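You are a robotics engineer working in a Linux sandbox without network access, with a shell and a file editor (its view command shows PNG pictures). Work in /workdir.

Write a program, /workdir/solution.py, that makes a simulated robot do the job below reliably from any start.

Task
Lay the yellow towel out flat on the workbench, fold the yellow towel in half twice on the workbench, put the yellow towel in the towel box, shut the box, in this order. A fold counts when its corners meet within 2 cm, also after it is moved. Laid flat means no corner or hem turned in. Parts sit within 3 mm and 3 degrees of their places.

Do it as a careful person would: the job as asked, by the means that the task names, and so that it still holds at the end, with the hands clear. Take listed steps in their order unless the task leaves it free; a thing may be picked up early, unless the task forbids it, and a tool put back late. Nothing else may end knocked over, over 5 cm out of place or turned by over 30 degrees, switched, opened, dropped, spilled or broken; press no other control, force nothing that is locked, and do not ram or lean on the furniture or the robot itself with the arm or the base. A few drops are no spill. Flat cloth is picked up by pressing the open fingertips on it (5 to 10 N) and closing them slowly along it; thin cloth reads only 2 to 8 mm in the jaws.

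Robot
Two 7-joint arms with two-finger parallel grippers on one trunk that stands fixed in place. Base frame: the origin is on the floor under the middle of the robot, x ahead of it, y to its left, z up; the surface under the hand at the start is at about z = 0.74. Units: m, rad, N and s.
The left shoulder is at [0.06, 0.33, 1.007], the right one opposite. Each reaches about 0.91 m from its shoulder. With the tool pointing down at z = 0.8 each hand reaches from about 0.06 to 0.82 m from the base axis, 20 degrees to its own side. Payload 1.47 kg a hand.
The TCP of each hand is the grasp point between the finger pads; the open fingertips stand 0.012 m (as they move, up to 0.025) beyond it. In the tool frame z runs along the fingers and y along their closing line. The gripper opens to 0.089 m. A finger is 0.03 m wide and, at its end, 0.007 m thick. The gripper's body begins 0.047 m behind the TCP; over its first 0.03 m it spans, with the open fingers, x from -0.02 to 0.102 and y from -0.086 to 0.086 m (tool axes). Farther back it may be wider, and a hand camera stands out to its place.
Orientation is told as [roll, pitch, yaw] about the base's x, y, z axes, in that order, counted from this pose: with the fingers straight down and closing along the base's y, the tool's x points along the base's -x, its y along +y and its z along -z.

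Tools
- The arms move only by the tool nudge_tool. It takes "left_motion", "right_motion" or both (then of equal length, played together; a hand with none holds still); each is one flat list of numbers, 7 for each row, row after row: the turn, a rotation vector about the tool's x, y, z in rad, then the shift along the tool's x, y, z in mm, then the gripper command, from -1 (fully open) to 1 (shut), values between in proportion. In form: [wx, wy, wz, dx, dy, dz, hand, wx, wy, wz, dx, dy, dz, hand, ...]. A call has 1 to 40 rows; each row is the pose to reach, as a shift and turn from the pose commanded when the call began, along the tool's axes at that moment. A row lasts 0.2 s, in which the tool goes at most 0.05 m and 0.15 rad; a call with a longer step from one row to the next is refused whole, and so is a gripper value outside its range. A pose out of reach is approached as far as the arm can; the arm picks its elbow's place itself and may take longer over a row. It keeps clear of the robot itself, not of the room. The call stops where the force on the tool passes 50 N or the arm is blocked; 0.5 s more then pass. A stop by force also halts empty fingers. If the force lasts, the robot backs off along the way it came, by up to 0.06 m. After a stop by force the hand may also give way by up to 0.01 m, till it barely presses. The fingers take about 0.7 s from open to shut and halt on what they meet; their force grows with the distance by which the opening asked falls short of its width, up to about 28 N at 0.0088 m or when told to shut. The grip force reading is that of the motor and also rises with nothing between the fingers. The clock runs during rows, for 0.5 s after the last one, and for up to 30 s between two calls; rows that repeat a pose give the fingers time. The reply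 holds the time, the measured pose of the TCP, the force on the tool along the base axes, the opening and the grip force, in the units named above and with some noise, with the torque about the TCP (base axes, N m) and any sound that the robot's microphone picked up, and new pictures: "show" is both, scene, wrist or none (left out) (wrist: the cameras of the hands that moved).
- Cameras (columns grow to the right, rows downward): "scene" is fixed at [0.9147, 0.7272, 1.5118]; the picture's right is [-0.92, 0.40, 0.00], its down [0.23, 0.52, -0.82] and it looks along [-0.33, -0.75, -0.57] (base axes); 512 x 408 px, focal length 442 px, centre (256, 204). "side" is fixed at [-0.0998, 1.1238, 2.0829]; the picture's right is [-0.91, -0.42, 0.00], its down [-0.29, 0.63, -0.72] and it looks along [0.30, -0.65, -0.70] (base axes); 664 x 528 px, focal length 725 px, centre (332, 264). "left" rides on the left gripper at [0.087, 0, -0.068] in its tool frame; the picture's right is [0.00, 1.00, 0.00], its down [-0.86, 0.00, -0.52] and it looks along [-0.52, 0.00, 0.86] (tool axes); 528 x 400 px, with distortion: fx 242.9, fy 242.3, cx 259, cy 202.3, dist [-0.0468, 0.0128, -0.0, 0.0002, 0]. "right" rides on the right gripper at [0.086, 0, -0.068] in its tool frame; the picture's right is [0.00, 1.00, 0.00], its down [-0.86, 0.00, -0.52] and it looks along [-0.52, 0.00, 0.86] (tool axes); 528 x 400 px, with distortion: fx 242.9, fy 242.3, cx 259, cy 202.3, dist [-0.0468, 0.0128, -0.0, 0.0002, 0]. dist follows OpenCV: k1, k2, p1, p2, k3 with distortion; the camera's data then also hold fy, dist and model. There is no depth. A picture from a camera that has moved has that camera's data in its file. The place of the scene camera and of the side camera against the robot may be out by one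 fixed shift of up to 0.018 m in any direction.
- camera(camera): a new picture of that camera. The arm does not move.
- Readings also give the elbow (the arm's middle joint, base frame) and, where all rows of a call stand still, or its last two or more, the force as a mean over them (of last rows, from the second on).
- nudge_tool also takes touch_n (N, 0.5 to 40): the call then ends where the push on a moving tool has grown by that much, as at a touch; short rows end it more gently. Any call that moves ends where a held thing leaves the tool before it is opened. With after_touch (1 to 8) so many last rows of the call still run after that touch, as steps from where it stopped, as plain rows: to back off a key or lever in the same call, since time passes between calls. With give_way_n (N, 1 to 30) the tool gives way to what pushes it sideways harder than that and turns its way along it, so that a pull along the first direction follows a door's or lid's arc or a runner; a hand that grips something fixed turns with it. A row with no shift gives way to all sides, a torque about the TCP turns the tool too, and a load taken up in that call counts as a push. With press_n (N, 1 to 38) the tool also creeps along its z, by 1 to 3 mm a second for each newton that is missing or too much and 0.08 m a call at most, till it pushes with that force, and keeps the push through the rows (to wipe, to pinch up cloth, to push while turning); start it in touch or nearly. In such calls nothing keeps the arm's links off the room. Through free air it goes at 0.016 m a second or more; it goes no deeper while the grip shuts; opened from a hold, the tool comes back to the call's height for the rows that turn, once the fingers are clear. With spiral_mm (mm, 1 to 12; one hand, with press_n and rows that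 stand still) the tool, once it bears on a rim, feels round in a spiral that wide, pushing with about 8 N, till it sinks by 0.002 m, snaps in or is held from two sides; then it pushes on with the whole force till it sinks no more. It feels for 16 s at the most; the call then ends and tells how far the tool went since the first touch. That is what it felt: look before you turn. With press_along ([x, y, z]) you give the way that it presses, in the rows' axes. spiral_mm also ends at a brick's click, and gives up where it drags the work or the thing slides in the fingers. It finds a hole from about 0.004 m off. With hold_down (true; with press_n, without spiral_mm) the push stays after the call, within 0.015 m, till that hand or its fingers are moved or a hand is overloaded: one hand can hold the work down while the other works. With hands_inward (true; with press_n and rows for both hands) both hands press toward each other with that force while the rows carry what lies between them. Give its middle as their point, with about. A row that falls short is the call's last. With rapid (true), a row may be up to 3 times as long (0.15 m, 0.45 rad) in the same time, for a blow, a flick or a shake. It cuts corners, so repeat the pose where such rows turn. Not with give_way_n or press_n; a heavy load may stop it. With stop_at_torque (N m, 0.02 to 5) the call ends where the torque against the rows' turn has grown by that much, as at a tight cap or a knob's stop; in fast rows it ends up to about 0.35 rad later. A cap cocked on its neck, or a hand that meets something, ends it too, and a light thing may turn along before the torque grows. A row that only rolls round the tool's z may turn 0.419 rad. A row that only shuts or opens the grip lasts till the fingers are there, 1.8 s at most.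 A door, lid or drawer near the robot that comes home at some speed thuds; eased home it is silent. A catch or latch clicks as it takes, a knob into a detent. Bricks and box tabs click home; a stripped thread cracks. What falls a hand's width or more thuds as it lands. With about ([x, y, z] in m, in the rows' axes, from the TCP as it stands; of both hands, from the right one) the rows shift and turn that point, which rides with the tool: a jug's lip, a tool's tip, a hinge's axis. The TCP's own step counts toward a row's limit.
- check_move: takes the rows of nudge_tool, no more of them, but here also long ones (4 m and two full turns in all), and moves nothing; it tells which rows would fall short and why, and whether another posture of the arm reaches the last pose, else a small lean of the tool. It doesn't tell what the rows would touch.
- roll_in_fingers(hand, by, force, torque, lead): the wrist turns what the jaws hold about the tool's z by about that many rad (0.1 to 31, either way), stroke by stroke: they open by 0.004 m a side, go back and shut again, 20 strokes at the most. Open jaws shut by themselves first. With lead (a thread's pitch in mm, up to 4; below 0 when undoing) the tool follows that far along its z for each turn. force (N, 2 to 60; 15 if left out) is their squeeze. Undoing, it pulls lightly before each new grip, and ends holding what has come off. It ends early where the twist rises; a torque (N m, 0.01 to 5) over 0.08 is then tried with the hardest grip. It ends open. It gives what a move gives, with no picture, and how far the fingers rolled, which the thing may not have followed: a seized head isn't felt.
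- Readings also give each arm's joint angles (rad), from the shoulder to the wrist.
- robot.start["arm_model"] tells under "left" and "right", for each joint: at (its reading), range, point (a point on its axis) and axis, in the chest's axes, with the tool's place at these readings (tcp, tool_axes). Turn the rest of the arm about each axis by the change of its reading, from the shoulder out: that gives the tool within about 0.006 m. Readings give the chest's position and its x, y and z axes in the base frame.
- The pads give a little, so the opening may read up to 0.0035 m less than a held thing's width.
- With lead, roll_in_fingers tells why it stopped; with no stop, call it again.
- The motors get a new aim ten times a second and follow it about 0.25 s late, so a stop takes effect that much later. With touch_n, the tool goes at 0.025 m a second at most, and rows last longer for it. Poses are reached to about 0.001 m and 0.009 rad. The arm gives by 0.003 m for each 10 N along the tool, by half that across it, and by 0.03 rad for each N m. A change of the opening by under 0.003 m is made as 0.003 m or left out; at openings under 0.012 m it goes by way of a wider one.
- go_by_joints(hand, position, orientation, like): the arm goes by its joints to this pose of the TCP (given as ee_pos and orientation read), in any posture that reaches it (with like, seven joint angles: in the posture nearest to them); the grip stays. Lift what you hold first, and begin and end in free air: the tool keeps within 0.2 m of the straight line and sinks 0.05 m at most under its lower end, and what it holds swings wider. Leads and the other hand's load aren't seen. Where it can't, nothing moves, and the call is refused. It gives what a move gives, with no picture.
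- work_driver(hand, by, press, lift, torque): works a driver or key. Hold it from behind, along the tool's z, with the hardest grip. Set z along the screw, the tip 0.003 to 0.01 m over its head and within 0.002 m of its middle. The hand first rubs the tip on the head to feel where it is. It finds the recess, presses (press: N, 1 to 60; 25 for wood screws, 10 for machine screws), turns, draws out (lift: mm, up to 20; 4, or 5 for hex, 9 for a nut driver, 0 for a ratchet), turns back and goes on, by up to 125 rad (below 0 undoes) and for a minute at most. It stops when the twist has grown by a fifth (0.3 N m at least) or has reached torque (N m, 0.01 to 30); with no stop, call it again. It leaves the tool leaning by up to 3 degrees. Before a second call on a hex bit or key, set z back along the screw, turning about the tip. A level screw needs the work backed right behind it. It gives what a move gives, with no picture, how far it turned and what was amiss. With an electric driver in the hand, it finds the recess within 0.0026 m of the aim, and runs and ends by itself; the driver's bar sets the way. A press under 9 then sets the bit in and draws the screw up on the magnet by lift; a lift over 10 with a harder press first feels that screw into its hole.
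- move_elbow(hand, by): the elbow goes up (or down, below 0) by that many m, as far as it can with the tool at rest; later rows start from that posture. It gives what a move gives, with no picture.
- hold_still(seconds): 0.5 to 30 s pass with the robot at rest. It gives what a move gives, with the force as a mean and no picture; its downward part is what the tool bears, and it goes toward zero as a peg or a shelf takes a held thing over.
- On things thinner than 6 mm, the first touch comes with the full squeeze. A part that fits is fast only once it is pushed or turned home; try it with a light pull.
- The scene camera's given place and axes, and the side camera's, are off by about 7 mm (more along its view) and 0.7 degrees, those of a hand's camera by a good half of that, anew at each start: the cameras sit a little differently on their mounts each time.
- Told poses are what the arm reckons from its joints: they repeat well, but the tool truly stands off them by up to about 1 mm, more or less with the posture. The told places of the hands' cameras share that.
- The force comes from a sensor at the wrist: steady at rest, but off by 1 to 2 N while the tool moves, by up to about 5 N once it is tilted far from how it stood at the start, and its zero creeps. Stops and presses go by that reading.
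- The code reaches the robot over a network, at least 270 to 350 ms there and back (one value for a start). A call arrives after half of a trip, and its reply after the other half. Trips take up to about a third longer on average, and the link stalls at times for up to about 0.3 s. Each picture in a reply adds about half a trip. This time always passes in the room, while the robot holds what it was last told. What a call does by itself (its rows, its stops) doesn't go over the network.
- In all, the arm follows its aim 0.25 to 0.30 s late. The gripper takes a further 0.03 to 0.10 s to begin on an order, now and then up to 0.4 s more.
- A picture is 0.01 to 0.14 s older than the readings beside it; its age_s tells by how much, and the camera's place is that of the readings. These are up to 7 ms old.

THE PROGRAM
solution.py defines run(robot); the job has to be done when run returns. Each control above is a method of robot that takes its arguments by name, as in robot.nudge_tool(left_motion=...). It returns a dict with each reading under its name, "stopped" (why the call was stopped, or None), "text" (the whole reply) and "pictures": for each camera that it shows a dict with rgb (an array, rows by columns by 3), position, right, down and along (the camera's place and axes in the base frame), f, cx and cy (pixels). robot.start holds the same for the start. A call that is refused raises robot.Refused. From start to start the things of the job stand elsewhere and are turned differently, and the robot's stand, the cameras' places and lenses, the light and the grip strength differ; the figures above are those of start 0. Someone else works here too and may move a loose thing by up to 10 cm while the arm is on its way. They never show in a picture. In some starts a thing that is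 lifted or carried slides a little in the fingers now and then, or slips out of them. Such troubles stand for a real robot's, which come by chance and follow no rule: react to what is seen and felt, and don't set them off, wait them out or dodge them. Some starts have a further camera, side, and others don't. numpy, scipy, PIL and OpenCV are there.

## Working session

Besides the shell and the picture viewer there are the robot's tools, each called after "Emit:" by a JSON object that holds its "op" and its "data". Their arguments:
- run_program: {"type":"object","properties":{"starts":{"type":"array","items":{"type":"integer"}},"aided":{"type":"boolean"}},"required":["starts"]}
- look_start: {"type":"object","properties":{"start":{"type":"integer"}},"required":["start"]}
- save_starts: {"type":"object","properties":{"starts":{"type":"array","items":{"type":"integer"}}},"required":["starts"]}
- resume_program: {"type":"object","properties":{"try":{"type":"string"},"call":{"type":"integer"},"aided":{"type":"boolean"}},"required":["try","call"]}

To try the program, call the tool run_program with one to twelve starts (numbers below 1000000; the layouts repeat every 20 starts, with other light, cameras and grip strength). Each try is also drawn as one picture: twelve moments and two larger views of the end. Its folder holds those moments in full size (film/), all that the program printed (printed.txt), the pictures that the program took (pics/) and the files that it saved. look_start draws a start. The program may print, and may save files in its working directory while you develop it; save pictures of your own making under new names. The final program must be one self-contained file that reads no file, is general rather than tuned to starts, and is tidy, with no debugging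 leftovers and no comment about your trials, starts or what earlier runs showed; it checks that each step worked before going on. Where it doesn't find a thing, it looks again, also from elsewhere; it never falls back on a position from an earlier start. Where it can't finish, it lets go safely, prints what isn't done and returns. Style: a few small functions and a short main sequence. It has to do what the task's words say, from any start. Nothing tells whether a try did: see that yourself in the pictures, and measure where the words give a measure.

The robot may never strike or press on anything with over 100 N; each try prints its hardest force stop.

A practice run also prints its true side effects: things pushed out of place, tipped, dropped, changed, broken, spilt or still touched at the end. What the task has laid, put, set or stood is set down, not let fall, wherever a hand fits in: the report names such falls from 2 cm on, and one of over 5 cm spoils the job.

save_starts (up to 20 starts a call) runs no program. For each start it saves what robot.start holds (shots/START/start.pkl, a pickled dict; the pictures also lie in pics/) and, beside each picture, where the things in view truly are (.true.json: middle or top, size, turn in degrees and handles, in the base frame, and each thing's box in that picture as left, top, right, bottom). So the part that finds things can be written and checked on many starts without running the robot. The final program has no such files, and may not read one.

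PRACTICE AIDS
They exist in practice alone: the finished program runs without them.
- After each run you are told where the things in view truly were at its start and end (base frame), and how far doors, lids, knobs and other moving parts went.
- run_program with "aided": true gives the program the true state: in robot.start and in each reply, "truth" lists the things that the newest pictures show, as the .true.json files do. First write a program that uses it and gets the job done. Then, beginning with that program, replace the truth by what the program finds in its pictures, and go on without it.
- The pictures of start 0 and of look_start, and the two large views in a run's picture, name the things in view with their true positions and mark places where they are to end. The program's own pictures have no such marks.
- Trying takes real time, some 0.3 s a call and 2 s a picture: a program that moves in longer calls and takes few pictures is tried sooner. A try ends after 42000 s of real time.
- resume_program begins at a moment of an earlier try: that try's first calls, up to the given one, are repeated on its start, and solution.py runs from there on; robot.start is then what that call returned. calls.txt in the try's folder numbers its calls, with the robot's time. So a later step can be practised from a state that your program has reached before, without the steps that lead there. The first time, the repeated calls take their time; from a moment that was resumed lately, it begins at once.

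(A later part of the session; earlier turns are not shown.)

```bash
cd /workdir && ls && wc -l src/*.py && cat src/a_rig.py
```

```text
dev
pics
runs
shots
solution.py
src
start0
v
  220 src/a_rig.py
  205 src/b_see.py
  153 src/c_find.py
  156 src/d_flat.py
   83 src/e_fold.py
  102 src/f_lid.py
   37 src/g_main.py
  956 total
"""Spreads a crumpled towel, folds it twice, lays it in its box and puts the lid on."""
from collections import namedtuple
from itertools import combinations

import cv2
import numpy as np
from scipy.ndimage import gaussian_filter1d, minimum_filter1d
from scipy.optimize import least_squares
from scipy.spatial.transform import Rotation

# ---------------------------------------------------------------- the robot

HANDS = ("left", "right")
SIDE = {"left": 1.0, "right": -1.0}
SHOULDER = {h: np.array([0.06, 0.33 * SIDE[h], 1.007]) for h in HANDS}
FINGERS_DOWN = np.diag([-1.0, 1.0, -1.0])
UP = np.array([0.0, 0.0, 1.0])
WIDE = 0.089          # full opening of the jaws
FINGER = 0.007        # thickness of a fingertip
BENCH = 0.74
EASY_POSTURE = [0.0, 0.0, 0.0, 1.8, 0.0, 1.4, 0.0]
CLEAR = 0.88          # an empty hand passes over everything at this height


class Trouble(Exception):
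    """A step did not go as planned."""


class OutOfReach(Trouble):
    """An arm could not follow its way."""


def vec(*values):
    return np.array(values, float)


def unit(v):
    return v / np.linalg.norm(v)


def heading(v):
    return np.arctan2(v[1], v[0])


def along(angle):
    return vec(np.cos(angle), np.sin(angle))


def wrapped(angle, period=2 * np.pi):
    return (angle + period / 2) % period - period / 2


def tip_length(gap):
    """How far the fingertips stand beyond the TCP at this opening."""
    return 0.012 + 0.055 * (np.sqrt(1 - ((gap / 2 - 0.009) / 0.055) ** 2) - 0.764)


def pose(xy, z, yaw, gap, lean=(0.0, 0.0)):
    """A hand pose; lean is the level direction the fingers point in, times the angle."""
    return vec(xy[0], xy[1], z, yaw, lean[0], lean[1], gap)


def changed(old, xy=None, z=None, yaw=None, gap=None, lean=None, rise=0.0):
    return pose(old[:2] if xy is None else xy, (old[2] if z is None else z) + rise,
                old[3] if yaw is None else yaw, old[6] if gap is None else gap,
                old[4:6] if lean is None else lean)


def axes_of(p):
    turn = Rotation.from_rotvec([p[5], -p[4], 0]) * Rotation.from_rotvec([0, 0, p[3]])
    return turn.as_matrix() @ FINGERS_DOWN


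def overreach(hand, p):
    """By how much the wrist would be too far from the shoulder."""
    z = axes_of(p)[:, 2]
    d = SHOULDER[hand] - p[:3] + 0.247 * z
    return np.hypot(d @ z, np.linalg.norm(d - (d @ z) * z) - 0.076) - 0.632


def within_reach(hand, p):
    """The pose, leaning away from the shoulder as far as its reach needs."""
    p, out = p.copy(), unit(p[:2] - SHOULDER[hand][:2])
    for _ in range(120):
        if overreach(hand, p) <= 0:
            break
        p[4:6] += 0.01 * out
    return p


def closing_yaw(direction):
    """A yaw with which the jaws close along a direction."""
    return heading(direction) - np.pi / 2


def half_turns(hand, *stations):
    """The half turns to add to the yaws of (xy, yaw) stations to keep the wrist in mid-range."""
    turns = [yaw - heading(xy[:2] - SHOULDER[hand][:2]) for xy, yaw in stations]
    return np.pi * np.round(SIDE[hand] - (max(turns) + min(turns)) / (2 * np.pi))


def other(hand):
    return HANDS[hand == "left"]


class Rig:
    """Moves the hands through way points given in the base frame."""

    def __init__(self, robot):
        self.robot, self.reply = robot, robot.start
        self.aim, self.sent, self.mount = {}, {}, {h: np.zeros(6) for h in HANDS}
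        self.aside = {"left": 0.62, "right": -0.43}
        for hand in HANDS:
            self.take_reading(hand, 0.0 if self.reply[hand + "_gripper_force"] > 2 else self.gap(hand))

    def gap(self, hand):
        return self.reply[hand + "_grip_width"]

    def force(self, hand):
        return np.array(self.reply[hand + "_ft_force"])

    def measured(self, hand):
        turn = Rotation.from_euler("xyz", self.reply[hand + "_orientation"])
        return np.array(self.reply[hand + "_ee_pos"]), turn.as_matrix() @ FINGERS_DOWN

    def take_reading(self, hand, gap):
        position, axes = self.sent[hand] = self.measured(hand)
        level = axes[:2, 2]
        lean = level * np.arccos(-axes[2, 2]) / max(np.linalg.norm(level), 1e-9)
        x = Rotation.from_rotvec([-lean[1], lean[0], 0]).apply(axes[:, 0])
        near = self.aim[hand][3] if hand in self.aim else 2.2 * SIDE[hand]
        self.aim[hand] = pose(position, position[2], near + wrapped(heading(-x) - near), gap, lean)

    def rows(self, hand, poses):
        origin, axes = self.sent[hand]
        flat = []
        for p in poses:
            flat += [*Rotation.from_matrix(axes.T @ axes_of(p)).as_rotvec(),
                     *(1000 * axes.T @ (p[:3] - origin)), np.clip(1 - 2 * p[6] / WIDE, -1, 1)]
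        return [float(v) for v in flat]

    def play(self, paths, **options):
        """Runs one row for each pose; tells whether a touch that was asked for ended it."""
        for start in range(0, len(next(iter(paths.values()))), 40):
            part = {h: path[start:start + 40] for h, path in paths.items()}
            real = {h: [within_reach(h, p) for p in path] for h, path in part.items()}
            self.reply = self.robot.nudge_tool(**{h + "_motion": self.rows(h, real[h]) for h in part}, **options)
            stopped, short = self.reply["stopped"], "out of reach" in self.reply["text"]
            for hand in part:
                end, reached = real[hand][-1], self.measured(hand)[0]
                in_the_air = end[2] > BENCH + 0.04
                self.aim[hand], self.sent[hand] = part[hand][-1], (reached if in_the_air else end[:3], axes_of(end))
                if stopped or short or "press_n" in options or np.linalg.norm(reached - end[:3]) > 0.012:
                    self.take_reading(hand, end[6])
            if stopped and "as was asked" in stopped:
                return True
            if stopped or short:
                raise Trouble(stopped) if stopped else OutOfReach("a pose is out of reach")
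        return False

    def move(self, ways, speed=0.22, rest=0, **options):
        """Takes each hand through its list of poses; the hands pass their way points together."""
        paths = {h: [self.aim[h]] for h in ways}
        for k in range(max(map(len, ways.values()))):
            legs = {h: (paths[h][-1], way[min(k, len(way) - 1)]) for h, way in ways.items()}
            steps = max(self.steps(h, a, b, speed) for h, (a, b) in legs.items())
            if any(np.abs(b - a).max() > 1e-5 for a, b in legs.values()):
                for hand, (a, b) in legs.items():
                    paths[hand] += list(np.linspace(a, b, steps + 1)[1:])
        return self.play({h: path[1:] + path[-1:] * rest for h, path in paths.items()}, **options)

    @staticmethod
    def steps(hand, a, b, speed):
        steps = max(1, int(np.ceil(np.linalg.norm((b - a)[:3]) / (0.2 * speed))), int(np.ceil(abs(b[3] - a[3]) / 0.13)))
        while True:
            turns = Rotation.from_matrix([axes_of(within_reach(hand, p)) for p in np.linspace(a, b, steps + 1)])
            if (turns[:-1].inv() * turns[1:]).magnitude().max() < 0.135:
                return steps
            steps += 1 + steps // 8

    def parked(self, hand):
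        return pose((0.38, self.aside[hand]), 1.02, SIDE[hand] * np.pi, WIDE)

    def travel(self, goals):
        """Takes empty hands over the things on the bench to their goals; a hand without one parks."""
        goals = {h: goals.get(h, self.parked(h)) for h in HANDS}
        goals = {h: p for h, p in goals.items() if np.abs(p - self.aim[h]).max() > 1e-4}
        if not goals:
            return
        high = lambda p: changed(p, z=max(p[2], CLEAR))
        try:
            self.move({h: [high(self.aim[h]), high(p), p] for h, p in goals.items()}, speed=0.24)
        except OutOfReach:
            for hand in sorted(goals, key=lambda h: -SIDE[h] * (goals[h][1] - self.aim[h][1])):
                self.swing(hand, high(goals[hand]))
            self.move({h: [p] for h, p in goals.items()})

    def swing(self, hand, goal):
        """Goes to a pose by the joints, in a posture far from their ends."""
        real = within_reach(hand, goal)
        angles = Rotation.from_matrix(axes_of(real) @ FINGERS_DOWN).as_euler("xyz")
        try:
            self.reply = self.robot.go_by_joints(hand=hand, position=real[:3].tolist(), orientation=angles.tolist(), like=EASY_POSTURE)
        except self.robot.Refused as refusal:
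            raise Trouble(f"the {hand} arm finds no way: {refusal}")
        self.aim[hand] = goal
        self.take_reading(hand, goal[6])

    def set_gap(self, hands, gap):
        self.play({h: [changed(self.aim[h], gap=gap)] for h in hands})

    def touch_down(self, hand, lowest, force=4):
        """Lowers the hand gently; tells whether it met something."""
        return self.move({hand: [changed(self.aim[hand], z=lowest)]}, speed=0.025, touch_n=force)

    def holds(self, hand):
        return self.aim[hand][6] == 0 and self.gap(hand) > 0.0015

    def look(self, hand):
        return View(self.robot.camera(camera=hand)["pictures"][hand], self.mount[hand])
```

```bash
cd /workdir && cat src/b_see.py
```

```text
# ---------------------------------------------------------------- pictures

BOX = vec(0.25, 0.19)         # outer size of the box and of its lid
RIM = BENCH + 0.055
PLATE, PLUG = 0.004, 0.007    # thickness of the lid's plate and of the plug under it
LID_TOP = BENCH + PLUG + PLATE
KNOB = 0.03
TOWEL = vec(0.40, 0.277)
LAYER = 0.004
BLUR = 0.7                    # pixels by which an outline lies inside the true edge


class View:
    """A picture with its camera's geometry and the colours of the things in it."""

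    def __init__(self, picture, mount=np.zeros(6)):
        self.told = np.array(picture["position"]), np.column_stack([picture[k] for k in ("right", "down", "along")])
        self.lens = np.array([[picture["f"], 0, picture["cx"]], [0, picture.get("fy", picture["f"]), picture["cy"]], [0, 0, 1.0]])
        self.dist = np.array(picture.get("dist", np.zeros(5)), float)
        self.remount(mount)
        rgb = cv2.GaussianBlur(np.asarray(picture["rgb"], np.float32), (0, 0), 0.7) + 1
        top, low = rgb.max(2), rgb.min(2)
        grey = (top - low < 0.25 * top) & (top > np.percentile(top, 35)) & (top < 250)
        rgb /= np.median(rgb[grey], 0) if grey.sum() > 500 else np.median(rgb)
        red, green, blue = cv2.resize(rgb, None, fx=2, fy=2, interpolation=cv2.INTER_LINEAR).transpose(2, 0, 1)
        warmth, near = red - blue, np.ones((11, 11))
        tinted = cv2.dilate(((warmth > 0.24 * red) & (warmth > 0.06)).astype(np.uint8), near) > 0
        warm = tinted & (warmth > np.minimum(0.33 * red, 0.5 * cv2.dilate(warmth, near)))
        reddish = red - green > 0.40 * warmth
        self.richness = warmth / red
        self.masks = {"towel": warm & ~reddish, "wood": warm & reddish,
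                      "tray": (warmth < -0.25 * blue) & (blue > 0.3),
                      "pale": (np.abs(warmth) < 0.2 * red) & (red > 0.5),
                      "dark": (np.maximum(red, blue) < 0.33) & ~warm}

    def remount(self, mount):
        """Corrects the told place of the camera by a small turn and shift in its own axes."""
        position, axes = self.told
        self.position, self.axes = position + axes @ mount[3:], axes @ Rotation.from_rotvec(mount[:3]).as_matrix()

    def slopes(self, pixels):
        return cv2.undistortPoints(np.reshape(pixels, (-1, 1, 2)).astype(float), self.lens, self.dist)[:, 0]

    def on_plane(self, slopes, z):
        rays = np.column_stack([slopes, np.ones(len(slopes))]) @ self.axes.T
        return (self.position + rays * ((z - self.position[2]) / np.minimum(rays[:, 2:], -0.05)))[:, :2]

    def slopes_to(self, points):
        local = (points - self.position) @ self.axes
        return local[:, :2] / np.maximum(local[:, 2:], 0.01)

    def shows(self, colour, xy, z):
        """For each point at height z, whether the picture has this colour there."""
        slopes = self.slopes_to(np.column_stack([xy, np.full(len(xy), z)])).clip(-1.6, 1.6)
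        pixels = cv2.projectPoints(np.column_stack([slopes, np.ones(len(xy))]), np.zeros(3), np.zeros(3), self.lens, self.dist)[0]
        mask = np.pad(self.masks[colour], 1)
        column, row = np.clip(2 * pixels[:, 0] + 2, 0, vec(*mask.shape[::-1]) - 1).astype(int).T
        return mask[row, column]

    def patches(self, colour, z):
        """The patches of a colour that may lie on the bench, the largest first."""
        opened = lambda name, size: cv2.morphologyEx(self.masks[name].astype(np.uint8), cv2.MORPH_OPEN, np.ones((size, size)))
        hidden = cv2.dilate(opened("dark", 13), np.ones((11, 11)))
        hidden[:3], hidden[-3:], hidden[:, :3], hidden[:, -3:] = 1, 1, 1, 1
        found = []
        for contour in cv2.findContours(opened(colour, 3), cv2.RETR_EXTERNAL, cv2.CHAIN_APPROX_NONE)[0]:
            pixels = contour[:, 0]
            if len(pixels) < 80:
                continue
            inside = cv2.drawContours(np.zeros_like(hidden), [contour], 0, 1, -1) > 0
            if colour != "towel" or np.percentile(self.richness[inside], 75) > 0.52:
                found.append(Patch(self, self.slopes(pixels / 2 - 0.25), hidden[pixels[:, 1], pixels[:, 0]] == 0, z))
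        return sorted((p for p in found if 0.2 < p.middle[0] < 1.05 and abs(p.middle[1]) < 0.9), key=lambda p: -p.area)

    def knobs(self, z):
        """Where round, pale spots of the knob's size lie amid wood."""
        contours, family = cv2.findContours(self.masks["wood"].astype(np.uint8), cv2.RETR_CCOMP, cv2.CHAIN_APPROX_NONE)
        holes = [self.on_plane(self.slopes(c / 2 - 0.25), z) for k, c in enumerate(contours) if family[0, k, 3] >= 0 and len(c) > 40]
        circles = [(*cv2.minEnclosingCircle(h.astype(np.float32)), cv2.contourArea(h.astype(np.float32))) for h in holes]
        return [vec(*xy) for xy, radius, area in circles
                if 0.7 < 2 * radius / KNOB < 1.7 and area > 1.8 * radius ** 2 and self.shows("pale", np.array([xy]), z)[0]]


class Patch:
    """The outline of a patch of colour; where it is not clear, something hides its true edge."""

    def __init__(self, view, slopes, clear, z):
        self.view, self.slopes, self.clear = view, slopes, clear
        self.bounds = slopes[clear & (beyond_hull(slopes, slopes) > -0.008)][::3]
        self.outline = view.on_plane(slopes, z)
        self.area = cv2.contourArea(self.outline.astype(np.float32))
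        middle, size, angle = cv2.minAreaRect(self.outline.astype(np.float32))
        self.middle, self.size = vec(*middle), np.sort(size)[::-1]
        self.yaw = np.radians(angle) + (size[0] < size[1]) * np.pi / 2


def block_corners(place, size, heights):
    """The corners of an upright block at place = (x, y, yaw)."""
    length, width = along(place[2]) * size[0] / 2, along(place[2] + np.pi / 2) * size[1] / 2
    return np.array([[*(place[:2] + a * length + b * width), z] for z in heights for a, b in ((1, 1), (-1, 1), (-1, -1), (1, -1))])


def beyond_hull(points, others):
    """How far each point lies outside the convex hull of others."""
    hull = others[cv2.convexHull(1000 * others.astype(np.float32), returnPoints=False)[:, 0]]
    edges = np.roll(hull, -1, 0) - hull
    normals = edges[:, ::-1] * (1, -1) / np.linalg.norm(edges, axis=1, keepdims=True)
    return (points @ normals.T - (hull * normals).sum(1)).max(1)


def outline_gaps(patch, corners):
    """How many pixels each point of the outline lies outside the picture of a block."""
    return beyond_hull(patch.bounds, patch.view.slopes_to(corners)) * patch.view.lens[0, 0]


def softened(gaps, scale):
    return np.sign(gaps) * scale * np.sqrt(np.log1p((gaps / scale) ** 2))


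def fit_block(patch, place, heights, slack=0.001):
    """Fits a block as large as the box: (x, y, yaw, rise, two slopes), and the share of the outline that agrees."""
    def gaps(q):
        corners = block_corners(q[:3], BOX, vec(*heights) + q[3])
        corners[:, 2] += (corners[:, :2] - q[:2]) @ q[4:]
        return outline_gaps(patch, corners) + BLUR

    q = vec(*place[:3], 0, 0, 0)
    for scale in (20, 4, 0.7):
        q = least_squares(lambda q: np.append(softened(gaps(q), scale), q[3:] / slack), q, x_scale=0.004).x
    return q, np.mean(np.abs(gaps(q)) < 2)


def fit_mount(patches, place):
    """The correction of a camera's told place with which its views of the box agree, and the box's place."""
    def errors(q, scale):
        for patch in patches:
            patch.view.remount(q[:6])
        corners = block_corners(q[6:9], BOX, (BENCH, RIM))
        gaps = np.concatenate([outline_gaps(patch, corners) + q[9] for patch in patches])
        return np.concatenate([softened(gaps, scale), q[:3] / 0.0017, q[3:6] / 0.001])

    q = vec(*np.zeros(6), *place, BLUR)
    for scale in (4, 0.7):
        fit = least_squares(errors, q, args=(scale,), x_scale=[0.004] * 9 + [1])
        q = fit.x
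    return q[:6], q[6:9], np.mean(np.abs(fit.fun) < 1)


Corner = namedtuple("Corner", "tip inward opening blunt flaw")


def ring_of(outline, step=0.002):
    """The outline as evenly spaced points, counter-clockwise."""
    points = gaussian_filter1d(outline, 1.5, axis=0, mode="wrap")
    if cv2.contourArea(points.astype(np.float32), oriented=True) < 0:
        points = points[::-1]
    points = np.vstack([points, points[:1]])
    way = np.append(0, np.linalg.norm(np.diff(points, axis=0), axis=1).cumsum())
    return np.column_stack([np.interp(np.arange(0, way[-1], step), way, points[:, k]) for k in (0, 1)])


def line_through(points):
    """A point on the best line, its direction from the first point to the last, and the points' scatter."""
    middle = points.mean(0)
    _, spread, axes = np.linalg.svd(points - middle)
    return middle, axes[0] * np.sign(axes[0] @ (points[-1] - points[0])), spread[1] / np.sqrt(len(points))


def meeting_of(a, u, b, v):
    return a + u * np.linalg.lstsq(np.column_stack([u, -v]), b - a, rcond=None)[0][0]


def corners_of(outline):
    """The tips of an outline; the flaw tells how unlike a crisp, square cloth corner each one is."""
    ring = ring_of(outline)
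    angle = (heading((np.roll(ring, 13, 0) - ring).T) - heading((np.roll(ring, -13, 0) - ring).T)) % (2 * np.pi)
    corners = []
    for i in np.flatnonzero((angle == minimum_filter1d(angle, 17, mode="wrap")) & (angle < 2.45)):
        (a, u, rough_u), (b, v, rough_v) = (line_through(ring.take(i + way * np.arange(4, 24), 0, mode="wrap")) for way in (1, -1))
        opening = (heading(v) - heading(u)) % (2 * np.pi)
        inward = unit(ring.take(i + np.arange(-20, 21), 0, mode="wrap").mean(0) - ring[i])
        near = ring.take(i + np.arange(-6, 7), 0, mode="wrap")
        tip = near[np.argmin(near @ inward)]
        blunt = np.linalg.norm(meeting_of(a, u, b, v) - tip)
        flaw = min(blunt / 0.007, 2) + min((rough_u + rough_v) / 0.002, 1.5) + abs(opening - np.pi / 2) / (0.3 if opening > np.pi / 2 else 0.8)
        corners.append(Corner(tip - 0.002 * inward, inward, opening, blunt, flaw))
    return corners


def rectangle_of(patch):
    """Where the hems of a rectangle that lies across the bench meet: near left, near right, far right, far left."""
    left = along(wrapped(patch.yaw - np.pi / 2, np.pi) + np.pi / 2)
    frame = np.array([(left[1], -left[0]), left])
    ring = (ring_of(patch.outline) - patch.middle) @ frame.T
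    corners = []
    for signs in ((-1, 1), (-1, -1), (1, -1), (1, 1)):
        inset = patch.size[::-1] / 2 - ring * signs
        hems = [ring[(inset[:, k] < np.minimum(0.035, inset[:, 1 - k] - 0.012)) & (abs(inset[:, 1 - k] - 0.065) < 0.04)] for k in (0, 1)]
        if min(map(len, hems)) < 15:
            raise Trouble("the towel is not a rectangle")
        (a, u, _), (b, v, _) = map(line_through, hems)
        corners.append(meeting_of(a, u, b, v))
    return patch.middle + np.array(corners) @ frame
```

```bash
cd /workdir && cat src/c_find.py src/d_flat.py
```

```text
# ---------------------------------------------------------------- finding things

VANTAGES = [(0.50, -0.48), (0.50, -0.15), (0.50, 0.20), (0.62, 0.42), (0.66, -0.42), (0.66, -0.08)]


def nearer_hand(xy):
    return "left" if xy[1] > 0.0 else "right"


def look_at(rig, hand, xy, height=1.05, yaw=None):
    """A view from above in which the open fingers do not hide the place."""
    yaw = SIDE[hand] * np.pi if yaw is None else yaw
    rig.travel({hand: pose(xy - 0.05 * along(yaw), height, yaw, WIDE)})
    return rig.look(hand)


def search(rig, name, pick, near, hand=None):
    """The whole outline of a thing: looks at a likely place first and then all over the bench."""
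    for place in [near, *sorted(VANTAGES, key=lambda v: np.linalg.norm(v - near))]:
        for height in (1.05, 1.08, 1.14):
            patch = pick(look_at(rig, hand or nearer_hand(place), vec(*place), height))
            if patch is None:
                break
            if patch.clear.mean() > 0.98 or height > 1.1:
                return patch
            place = np.clip(patch.middle + (0, 0.03), (0.33, -0.62), (0.70, 0.45))
        hand = None
    raise Trouble(f"the {name} is nowhere to be seen")


def wooden(view, z, with_knob):
    """The lid, which has a knob in its middle, or the box, which has none."""
    for patch in view.patches("wood", z):
        inner = patch.middle + 0.004 * np.mgrid[-10:11, -10:11].reshape(2, -1).T
        knob = 0.04 < np.mean(view.shows("pale", inner, z)) < 0.3
        if 0.5 < patch.area / BOX.prod() < 1.6 and patch.size[0] < 0.34 and knob == with_knob:
            return patch


def grip_yaw(hand, place):
    """The yaw with which the jaws close along the long side of the lid or the box."""
    middle = 0.75 * np.pi * SIDE[hand]
    return middle + wrapped(place[2] - np.pi / 2 - middle, np.pi)


def find_block(rig, hand, place, top, is_lid):
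    """The place (x, y, yaw) of the lid or the box, seen from the same stand for both."""
    name = "lid" if is_lid else "box"
    pick = lambda view: wooden(view, top, is_lid)
    for _ in range(4):
        patch = pick(look_at(rig, hand, place[:2], top + 0.26, grip_yaw(hand, place))) or search(rig, name, pick, place[:2])
        seen, share = fit_block(patch, vec(*patch.middle, patch.yaw), (top - PLATE if is_lid else BENCH, top))
        moved, place = np.linalg.norm(seen[:2] - place[:2]), vec(*seen[:2], wrapped(seen[2], np.pi))
        if share > 0.85 and moved < 0.03 and patch.clear.mean() > 0.8:
            return place
    raise Trouble(f"the {name} is not clearly seen")


def find_lid(rig, hand, place):
    return find_block(rig, hand, place, LID_TOP, True)


def find_box(rig, place):
    return find_block(rig, "right", place, RIM, False)


def find_towel(rig, near, hand=None, layers=1):
    def largest(view):
        return next((p for p in view.patches("towel", BENCH + layers * LAYER) if p.area > 0.004), None)

    return search(rig, "towel", largest, near, hand)


def calibrate(rig):
    """Finds the box, and from three sides of it how the right hand's camera truly sits."""
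    box = vec(*VANTAGES[0], 0)
    for _ in range(3):
        box = find_box(rig, box)
        stands = ((-0.5, (0.03, 0.02), 1.08), (-1.0, (0.02, -0.06), 1.0), (-1.5, (-0.04, 0.02), 1.08))
        patches = [wooden(look_at(rig, "right", box[:2] + shift, z, turn * np.pi), RIM, False) for turn, shift, z in stands]
        if all(patches):
            mount, box, share = fit_mount(patches, box)
            if share > 0.85:
                rig.mount["right"] = mount
                return box
    raise Trouble("the views of the box do not agree")


def overlap(a, b):
    return min(len(a), len(b)) > 2 and cv2.intersectConvexConvex(a.astype(np.float32), b.astype(np.float32))[0] > 0


class Site:
    """Where the things stand, and the free strip of the bench between them."""

    def __init__(self, rig):
        self.box, self.lid = calibrate(rig), vec(0.42, 0.20, np.pi / 2)
        self.tray, self.near = np.zeros((0, 2), np.float32), 0.30
        rig.aside["right"] = min(self.box[1], rig.aside["right"])
        self.find_edge(look_at(rig, "right", self.box[:2] + (0, 0.3)))
        self.survey(rig)
        self.towel = self.tray.mean(0) if len(self.tray) else self.origin + (0.17, 0)

    def survey(self, rig):
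        self.lid = find_lid(rig, "left", self.lid)
        self.tray = self.tray_in(look_at(rig, "left", self.lid[:2] + (0.22, 0)))

    @staticmethod
    def tray_in(view):
        parts = [p.outline for p in view.patches("tray", BENCH + 0.02)]
        return cv2.convexHull(np.vstack(parts).astype(np.float32))[:, 0] if parts else np.zeros((0, 2), np.float32)

    @staticmethod
    def footprint(place):
        return block_corners(place, BOX, [0])[:, :2].astype(np.float32)

    @property
    def right(self):
        return self.footprint(self.box)[:, 1].max()

    @property
    def left(self):
        tray = self.tray[self.tray[:, 0] < self.near + 0.33]
        return min(self.footprint(self.lid)[:, 1].min(), tray[:, 1].min(initial=1))

    @property
    def middle(self):
        """The y of the middle of the spread towel, with more room beside the tall box."""
        return self.right + TOWEL[0] / 2 + np.clip(self.left - self.right - TOWEL[0] - 0.025, 0.045, 0.08)

    @property
    def origin(self):
        """The middle of the spread towel's near hem."""
        return vec(self.near, self.middle)

    def find_edge(self, view):
        """Sets how near to the robot the towel may lie on the bench."""
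        xs = np.arange(0.44, 0.25, -0.005)
        ys = np.linspace(self.right + 0.08, self.right + 0.3, 9)
        bench = [np.mean(view.shows("pale", np.column_stack([np.full(9, x), ys]), BENCH)) > 0.5 for x in xs]
        self.near = max(0.30, xs[np.argmin(bench + [False]) - 1] + 0.03)

    def is_free(self, view):
        """Whether a view shows nothing but the towel on the strip."""
        grid = self.origin + 0.01 * np.mgrid[0:28, -20:21].reshape(2, -1).T
        return sum(view.shows(colour, grid, BENCH + LAYER).sum() for colour in ("wood", "tray")) < 25

    def room_for(self, xy, closing, gap):
        """Whether fingers that stand on the bench there miss the box and the tray."""
        fingers = lambda beyond: block_corners(vec(*xy, heading(closing)), (gap + 2 * beyond, 0.036), [0])[:, :2]
        return not (overlap(fingers(0.025), self.footprint(self.box)) or overlap(fingers(0.012), self.tray))


# ---------------------------------------------------------------- laying the towel flat

def pinch(rig, spots, gap, highest=BENCH + 0.02):
    """Sets open fingertips on the cloth at each hand's (xy, yaw) and closes them along it."""
    rig.travel({h: pose(xy, highest + tip_length(gap), yaw, gap) for h, (xy, yaw) in spots.items()})
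    for hand in spots:
        rig.touch_down(hand, BENCH + tip_length(gap) - 0.006)

    def closing(p):
        wiggle = 0.001 * along(p[3])
        return [changed(p, xy=p[:2] + wiggle * (k % 2), gap=gap * share, rise=tip_length(gap * share) - tip_length(gap) - 0.001)
                for k, share in enumerate((1, 0.85, 0.7, 0.55, 0.4, 0))]

    rig.play({h: closing(rig.aim[h]) for h in spots})
    if not all(map(rig.holds, spots)):
        raise Trouble("the fingers found no cloth")


def carry(rig, ways, speed=0.22, **options):
    """Moves hands that hold the cloth, and checks that they still do."""
    touched = rig.move(ways, speed, **options)
    if not all(map(rig.holds, ways)):
        raise Trouble("the cloth slipped from the fingers")
    return touched


def trail(rig, site, hand, xy, yaw, gap, highest):
    """Hangs the towel from one point and draws it down onto the bench; returns where it let go."""
    start, end = site.origin + np.array({"left": ((0.36, 0.14), (0.03, 0.06)), "right": ((0.31, 0.17), (0.03, -0.14))}[hand])
    yaw += half_turns(hand, (xy, yaw), (start, yaw), (end, yaw))
    pinch(rig, {hand: (xy, yaw)}, gap, highest)
    level = changed(rig.aim[hand], lean=(0, 0))
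    carry(rig, {hand: [changed(level, z=0.98), changed(level, xy=start, z=1.24)]}, rest=2)
    carry(rig, {hand: [changed(level, xy=start, z=0.79 + np.linalg.norm(end - start)), changed(level, xy=end, z=0.785)]})
    rig.set_gap([hand], 0.05)
    return end


def both_at(x, middle, spacing, z, yaws):
    return {h: pose((x, middle + SIDE[h] * spacing / 2), z, yaws[h], 0) for h in HANDS}


def in_turn(stations):
    return {h: [station[h] for station in stations] for h in HANDS}


def spread(rig, site, left, right):
    """Lifts two corners, pulls the cloth taut between them and draws it down onto the bench."""
    spots, yaws = {}, {}
    for hand, corner, partner in (("left", left, right), ("right", right, left)):
        xy, yaw = corner.tip + 0.02 * corner.inward, closing_yaw(corner.inward)
        inward = heading(partner.tip - corner.tip)
        across = inward + wrapped(yaw - inward, np.pi)
        turn = wrapped(-SIDE[hand] * 0.75 * np.pi - across)
        yaw += half_turns(hand, (xy, yaw), (vec(site.near, site.middle + SIDE[hand] * 0.17), yaw + turn))
        spots[hand], yaws[hand] = (xy, yaw), yaw + turn
    pinch(rig, spots, 0.048)
    spacing = min(np.linalg.norm(spots["left"][0] - spots["right"][0]) - 0.025, 0.38)
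    up = {h: changed(rig.aim[h], lean=(0, 0), rise=0.06) for h in HANDS}
    carry(rig, in_turn([up, both_at(site.near + 0.22, site.middle, spacing, 1.06, yaws)]))
    carry(rig, in_turn([both_at(site.near + 0.22, site.middle, 0.40, 1.06, yaws)]), 0.025, touch_n=2)
    spacing = min(rig.aim["left"][1] - rig.aim["right"][1] - 0.008, 0.38)
    way = ((0.38, 1.06), (0.28, 0.98), (0.13, 0.80), (0.03, 0.775))
    stations = [both_at(site.near + x, site.middle, spacing, z, yaws) for x, z in way]
    carry(rig, in_turn(stations[:1]), 0.15)
    carry(rig, in_turn(stations[1:]))
    rig.set_gap(HANDS, 0.05)


def square_corners(patch):
    """The outermost points of a rectangle that lies about square to the robot: near left, near right, far right, far left."""
    ring = ring_of(patch.outline)
    return np.array([ring[np.argmax(ring @ way)] for way in ((-1, 1), (-1, -1), (1, -1), (1, 1))])


def is_flat(patch):
    quad = square_corners(patch)
    sides = np.linalg.norm(quad - np.roll(quad, -1, 0), axis=1) / np.tile(TOWEL, 2)
    crisp = [c.tip for c in corners_of(patch.outline) if c.blunt < 0.009 and abs(c.opening - np.pi / 2) < 0.3]
    return (patch.area > 0.95 * TOWEL.prod() and sides.min() > 0.93 and sides.max() < 1.05
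            and all(any(np.linalg.norm(q - tip) < 0.012 for tip in crisp) for q in quad))


def can_pinch(site, hand, corner):
    xy = corner.tip + 0.02 * corner.inward
    return np.linalg.norm(xy - SHOULDER[hand][:2]) < 0.755 and xy[0] > 0.26 and site.room_for(xy, corner.inward, 0.048)


def best_pair(site, patch):
    """The two tips that are most like the ends of a long hem, or else of a diagonal."""
    pairs = []
    for left, right in combinations(sorted(corners_of(patch.outline), key=lambda c: -c.tip[1]), 2):
        length = np.linalg.norm(left.tip - right.tip)
        if length > 0.32 and left.tip[1] - right.tip[1] > 0.2 and can_pinch(site, "left", left) and can_pinch(site, "right", right):
            pairs.append((left.flaw + right.flaw + 2.5 * (length > 1.08 * TOWEL[0]), left, right))
    return min(pairs, key=lambda pair: pair[0])[1:] if pairs else None


def thickest_point(patch):
    ring = ring_of(patch.outline, 0.005).astype(np.float32)
    grid = patch.middle + 0.01 * np.mgrid[-15:16, -15:16].reshape(2, -1).T
    return max(grid, key=lambda xy: cv2.pointPolygonTest(ring, tuple(map(float, xy)), True))


def lay_flat(rig, site):
    """Opens the towel step by step; returns its corners once it lies flat."""
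    tangled, areas, released = True, [], site.origin
    patch = find_towel(rig, site.towel)
    for _ in range(14):
        if is_flat(patch):
            return rectangle_of(patch)
        tips = [c for c in corners_of(patch.outline) if can_pinch(site, "right", c)]
        pair = best_pair(site, patch)
        try:
            if tangled or not (tips or pair):
                xy = thickest_point(patch)
                released, areas = trail(rig, site, nearer_hand(xy), xy, np.pi / 2, 0.06, BENCH + 0.08), []
            elif pair:
                spread(rig, site, *pair)
            else:
                tip = max(tips, key=lambda c: np.linalg.norm(c.tip - released) - 0.015 * c.flaw)
                released = trail(rig, site, "right", tip.tip + 0.02 * tip.inward, closing_yaw(tip.inward), 0.048, BENCH + 0.03)
        except Trouble as trouble:
            recover(rig, site, trouble)
        site.towel = site.origin + (0.17, 0)
        patch = find_towel(rig, site.towel, "right")
        if not site.is_free(patch.view):
            site.box = find_box(rig, site.box)
            site.survey(rig)
            make_room(rig, site)
            patch = find_towel(rig, patch.middle)
        areas.append(patch.area / TOWEL.prod())
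        tangled = len(areas) > 4 and max(areas[-3:]) < min(0.8, max(areas[:-3]) + 0.05)
    raise Trouble("the towel does not come to lie flat")


def recover(rig, site, trouble):
    """Sets down on the free strip whatever is still held, and opens the hands."""
    print("Trying again:", trouble)
    for hand in HANDS:
        if holds_lid(rig, hand):
            now = rig.aim[hand]
            set_lid_down(rig, hand, changed(now, xy=(now[0], max(now[1], site.middle + 0.05)), rise=0.015, lean=(0, 0)))
    holding = [h for h in HANDS if rig.holds(h) and rig.aim[h][2] > 0.80]
    if len(holding) == 1:
        idle = other(holding[0])
        rig.move({idle: [changed(rig.aim[idle], gap=0.05, rise=0.05), rig.parked(idle)]})
    if holding:
        down = {h: changed(rig.aim[h], xy=site.origin + (0.06, SIDE[h] * 0.14), lean=(0, 0)) for h in holding}
        over = {h: changed(p, xy=p[:2] + (0.2, 0), z=max(p[2], 0.95)) for h, p in down.items()}
        rig.move({h: [over[h], changed(down[h], z=0.79)] for h in holding})
    shut = [h for h in HANDS if rig.aim[h][6] < 0.03]
    if shut:
        rig.set_gap(shut, 0.045)
```

```bash
cd /workdir && cat src/e_fold.py src/f_lid.py src/g_main.py
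```

```text
# ---------------------------------------------------------------- folding

def check_folded(rig, near, size, layers):
    """The corners of the folded towel, if it has the size it should have."""
    patch = find_towel(rig, near, "right", layers)
    if (patch.size > size + 0.03).any() or (patch.size < size - 0.02).any() or patch.area < 0.88 * patch.size.prod():
        raise Trouble("the layers of the fold do not meet")
    return rectangle_of(patch)


def fold_lengthwise(rig, site, quad):
    """Lifts the middles of the short hems and draws the hanging halves down, one on the other."""
    across = unit(quad[0] + quad[3] - quad[1] - quad[2])
    ahead = vec(across[1], -across[0])
    way = 1.0 if (quad[2] - quad[1]) @ across > 0 else -1.0
    spots = {h: ((a + b) / 2 - SIDE[h] * 0.022 * across + way * 0.005 * ahead, heading(ahead) + SIDE[h] * np.pi / 2)
             for h, a, b in (("left", quad[0], quad[3]), ("right", quad[1], quad[2]))}
    pinch(rig, spots, 0.04)
    spacing = np.linalg.norm(spots["left"][0] - spots["right"][0])
    yaws = {h: SIDE[h] * np.pi / 2 for h in HANDS}
    x = site.near + 0.14 - 0.02 * (way - 1)
    stations = [both_at(x + way * dx, site.middle, spacing, z, yaws) for dx, z in ((0.14, 0.93), (0.09, 0.89), (0.0, 0.795), (-0.07, 0.775))]
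    carry(rig, in_turn([{h: changed(rig.aim[h], z=0.82) for h in HANDS}, stations[0]]), 0.15, rest=2)
    carry(rig, in_turn(stations[1:]), 0.15)
    rig.set_gap(HANDS, 0.06)
    return check_folded(rig, vec(x, site.middle), TOWEL * (1, 0.5), 2), way


def edge_pinch(rig, edge, inward, depth, layers):
    """The inner finger pins the layers while the outer one scoops them up from the bench."""
    pin = vec(*(edge + depth * inward), BENCH + layers * LAYER - 0.0007)
    yaw = -np.pi + wrapped(closing_yaw(inward), np.pi)

    def at(gap):
        tilt = min(0.48, np.arcsin((pin[2] - BENCH - 0.001) / (gap + FINGER)))
        p = pose((0, 0), 0, yaw, gap, inward * tilt)
        p[:3] = pin - vec(*(inward * np.cos(tilt)), np.sin(tilt)) * gap / 2 - axes_of(p)[:, 2] * tip_length(gap)
        return p

    closing = [at(gap) for gap in np.linspace(depth + 0.004 + 0.002 * layers, 0.012 + 0.003 * layers, 8)]
    rig.travel({"right": changed(closing[0], rise=0.014)})
    rig.move({"right": closing[:1]}, speed=0.03, rest=1)
    rig.play({"right": closing[1:] + [changed(closing[-1], gap=0)]})
    if not rig.holds("right"):
        raise Trouble("the fingers found no cloth")
    return changed(rig.aim["right"], lean=(0, 0))


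def fold_across(rig, quad, hems):
    """Turns the right end of the folded strip over onto its left end; hems tells on which side its corners lie."""
    left, right = (quad[3], quad[2]) if hems > 0 else (quad[0], quad[1])
    across = unit(left - right)
    to_middle = -hems * 0.068 * vec(across[1], -across[0])
    depth = 0.048
    start = edge_pinch(rig, right + to_middle, across, depth, 2)
    end = changed(start, xy=left + to_middle - (depth - 0.005) * across, z=0.785)
    arc = ((0.06, 0.035), (0.42, 0.135), (0.6, 0.135), (0.97, 0.03), (1, 0))
    carry(rig, {"right": [changed(start + (end - start) * share, rise=rise) for share, rise in arc]}, 0.15)
    rig.set_gap(["right"], 0.05)
    rig.move({"right": [changed(end, xy=end[:2] + 0.055 * across, rise=-0.003, gap=0.05)]}, speed=0.06)
    return check_folded(rig, left + to_middle - 0.1 * across, TOWEL / 2, 4)


def stow(rig, site, quad):
    """Carries the packet by its last fold and draws it over the box's far rim, which combs its layers together."""
    across = unit(quad[0] + quad[3] - quad[1] - quad[2])
    held = edge_pinch(rig, (quad[1] + quad[2]) / 2, across, 0.042, 4)
    carry(rig, {"right": [changed(held, xy=held[:2] + shift * across, z=z) for shift, z in ((0.02, 0.815), (0.12, 0.94), (0.12, 1.02))]}, 0.15)
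    ahead, yaw = along(site.box[2]), site.box[2] - 1.5 * np.pi
    way = [pose(site.box[:2] + x * ahead, z, yaw, 0) for x, z in ((0.17, 1.02), (0.17, 0.965), (0.10, 0.93), (0.04, 0.895), (0.0, 0.85), (-0.068, 0.795))]
    carry(rig, {"right": way[:1]}, 0.18, rest=2)
    carry(rig, {"right": way[1:]}, 0.1)
    rig.set_gap(["right"], 0.04)


def is_stowed(rig, site):
    """Whether a packet of the right size lies within the box's walls."""
    site.box = find_box(rig, site.box)
    patches = look_at(rig, "right", site.box[:2], 1.0, grip_yaw("right", site.box)).patches("towel", BENCH + 0.022)
    inside = block_corners(site.box, BOX - 0.01, [0])[:, :2]
    return bool(patches) and beyond_hull(patches[0].outline, inside).max() < 0.004 and np.abs(patches[0].size - TOWEL / 2).max() < 0.03


# ---------------------------------------------------------------- the lid

def holds_lid(rig, hand):
    return rig.aim[hand][6] == 0 and abs(rig.gap(hand) - KNOB) < 0.005


def take_lid(rig, hand, place, highest=LID_TOP):
    """Feels for the plate beside the knob and grips the knob; returns the hand's pose."""
    yaw = grip_yaw(hand, place)
    rig.travel({hand: pose(place, highest + tip_length(0.06) + 0.035, yaw, 0.06)})
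    if not rig.touch_down(hand, LID_TOP + tip_length(0.06) - 0.005, 3) or rig.aim[hand][2] > highest + tip_length(0.06) + 0.008:
        raise Trouble("the fingers did not come down beside the knob")
    at = pose(place, rig.aim[hand][2] + 0.002 + tip_length(KNOB) - tip_length(0.06), yaw, 0.06)
    rig.play({hand: [at, at, changed(at, gap=0)]})
    if not holds_lid(rig, hand):
        raise Trouble("the fingers missed the knob")
    return rig.aim[hand]


def set_lid_down(rig, hand, over):
    carry(rig, {hand: [changed(rig.aim[hand], z=over[2]), over]}, 0.15)
    rig.touch_down(hand, BENCH + 0.03, 7)
    rig.set_gap([hand], 0.06)


def shift_lid(rig, site, goal):
    """The left hand sets the lid down elsewhere on the bench."""
    site.lid = find_lid(rig, "left", site.lid)
    at = take_lid(rig, "left", site.lid)
    set_lid_down(rig, "left", changed(at, xy=goal[:2], yaw=at[3] + wrapped(goal[2] - site.lid[2], np.pi), rise=0.04))
    site.lid = find_lid(rig, "left", goal)


def free_box(rig, site):
    """Lays the lid back on the bench if it has fallen on the box or against it."""
    yaw = grip_yaw("right", site.box)
    knobs = look_at(rig, "right", site.box[:2] + (0, 0.13), 1.08, yaw).knobs(RIM)
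    if knobs and np.linalg.norm(knobs[0] - site.box[:2]) < 0.28:
        knobs = look_at(rig, "right", knobs[0] + 0.11 * along(yaw), 1.08, yaw).knobs(RIM) or knobs
        at = take_lid(rig, "right", vec(*knobs[0], site.box[2]), RIM + 0.025)
        site.lid = vec(site.box[0] - 0.01, site.box[1] + 0.37, site.box[2])
        set_lid_down(rig, "right", changed(at, xy=site.lid[:2], z=RIM + 0.11))


def make_room(rig, site):
    """Moves the lid aside if the towel could not be spread between it and the box."""
    if site.footprint(site.lid)[:, 1].min() - site.right < TOWEL[0] + 0.085:
        goals = [vec(site.lid[0] - back, site.right + TOWEL[0] + 0.105 + BOX[0] / 2, np.pi / 2) for back in (0, 0.02, 0.04)]
        shift_lid(rig, site, min(goals, key=lambda goal: overlap(site.footprint(goal), site.tray)))


def lid_in_hand(rig, yaw, drop):
    """Centre, yaw, height and slopes of the held lid's top, which is expected by drop under the TCP."""
    position = rig.measured("right")[0]
    top = position[2] - drop
    patch = max(rig.look("right").patches("wood", top), key=lambda p: len(p.slopes), default=None)
    if patch is not None and holds_lid(rig, "right"):
        seen, share = fit_block(patch, vec(*position[:2], yaw), (top - PLATE, top), 0.02)
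        if share > 0.85 and np.linalg.norm(seen[:2] - position[:2]) < 0.02 and abs(seen[3]) < 0.02:
            return seen + vec(0, 0, 0, top, 0, 0)
    raise Trouble("the lid does not sit as it should")


def seat_lid(rig, box, see):
    """Lines the held lid up with the box, lowers it and eases it off any rim that it rides on."""
    beside = 0.02 * along(rig.aim["right"][3] + np.pi)
    for _ in range(3):
        lid, now = see(), rig.aim["right"]
        shift, turn = box[:2] + beside - lid[:2], wrapped(box[2] - lid[2], np.pi)
        now = changed(now, xy=rig.measured("right")[0][:2] + shift, yaw=now[3] + turn, lean=now[4:6] - lid[4:])
        if np.linalg.norm(shift) < 0.002 and max(abs(turn), *abs(lid[4:])) < 0.012:
            break
        carry(rig, {"right": [now]}, 0.08, rest=1)
    seated = changed(now, xy=now[:2] - beside, rise=RIM + PLATE - lid[3])
    for _ in range(4):
        carry(rig, {"right": [changed(seated, rise=0.011)]}, 0.08, rest=1)
        rig.move({"right": [changed(seated, rise=-0.004)]}, speed=0.025, touch_n=4)
        rig.play({"right": [rig.aim["right"]] * 4}, press_n=4)
        lid = see()
        if lid[3] + np.abs(lid[4:]) @ BOX / 2 < RIM + PLATE + 0.0035:
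            return
        seated[:2] -= 0.0015 * unit(lid[4:])
    raise Trouble("the lid does not sink into the box")


def shut_box(rig, site):
    """Takes the lid by its knob and seats it on the box."""
    if np.linalg.norm(site.lid[:2] - SHOULDER["right"][:2]) > 0.67:
        shift_lid(rig, site, vec(site.box[0] - 0.03, max(site.middle + 0.05, -0.1), np.pi / 2))
        site.box = find_box(rig, site.box)
    box, site.lid = site.box, find_lid(rig, "right", site.lid)
    at = take_lid(rig, "right", site.lid)
    drop = at[2] - LID_TOP
    bias = (lid_in_hand(rig, site.lid[2], drop) - vec(0, 0, 0, LID_TOP, 0, 0)) * vec(0, 0, 0, 1, 0, 0)
    over = pose(box[:2] + (0, 0.02), at[2] + RIM - BENCH + 0.025, grip_yaw("right", box), 0)
    turned = changed(over, xy=box[:2] + (0, 0.31), z=at[2] + 0.04)
    carry(rig, {"right": [changed(at, rise=0.04), turned, changed(over, xy=box[:2] + (0, 0.24))]}, 0.18)
    carry(rig, {"right": [over]}, 0.15, rest=1)
    seat_lid(rig, box, lambda: lid_in_hand(rig, box[2], drop) - bias)
    rig.set_gap(["right"], 0.06)


# ---------------------------------------------------------------- the job

def pack_towel(rig, site):
    make_room(rig, site)
    flat = lay_flat(rig, site)
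    strip, hems = fold_lengthwise(rig, site, flat)
    packet = fold_across(rig, strip, hems)
    site.box = find_box(rig, site.box)
    stow(rig, site, check_folded(rig, packet.mean(0), TOWEL / 2, 4))


def do_job(rig, site):
    packed = False
    for _ in range(4):
        try:
            if packed:
                free_box(rig, site)
            else:
                pack_towel(rig, site)
            packed = is_stowed(rig, site)
            if packed:
                return shut_box(rig, site)
        except Trouble as trouble:
            recover(rig, site, trouble)
    raise Trouble("the box is not shut" if packed else "the towel does not lie folded in the box")


def run(robot):
    rig = Rig(robot)
    try:
        do_job(rig, Site(rig))
        print("The towel lies folded in the shut box.")
    except Trouble as trouble:
        print("Not done:", trouble)
    rig.travel({})
```

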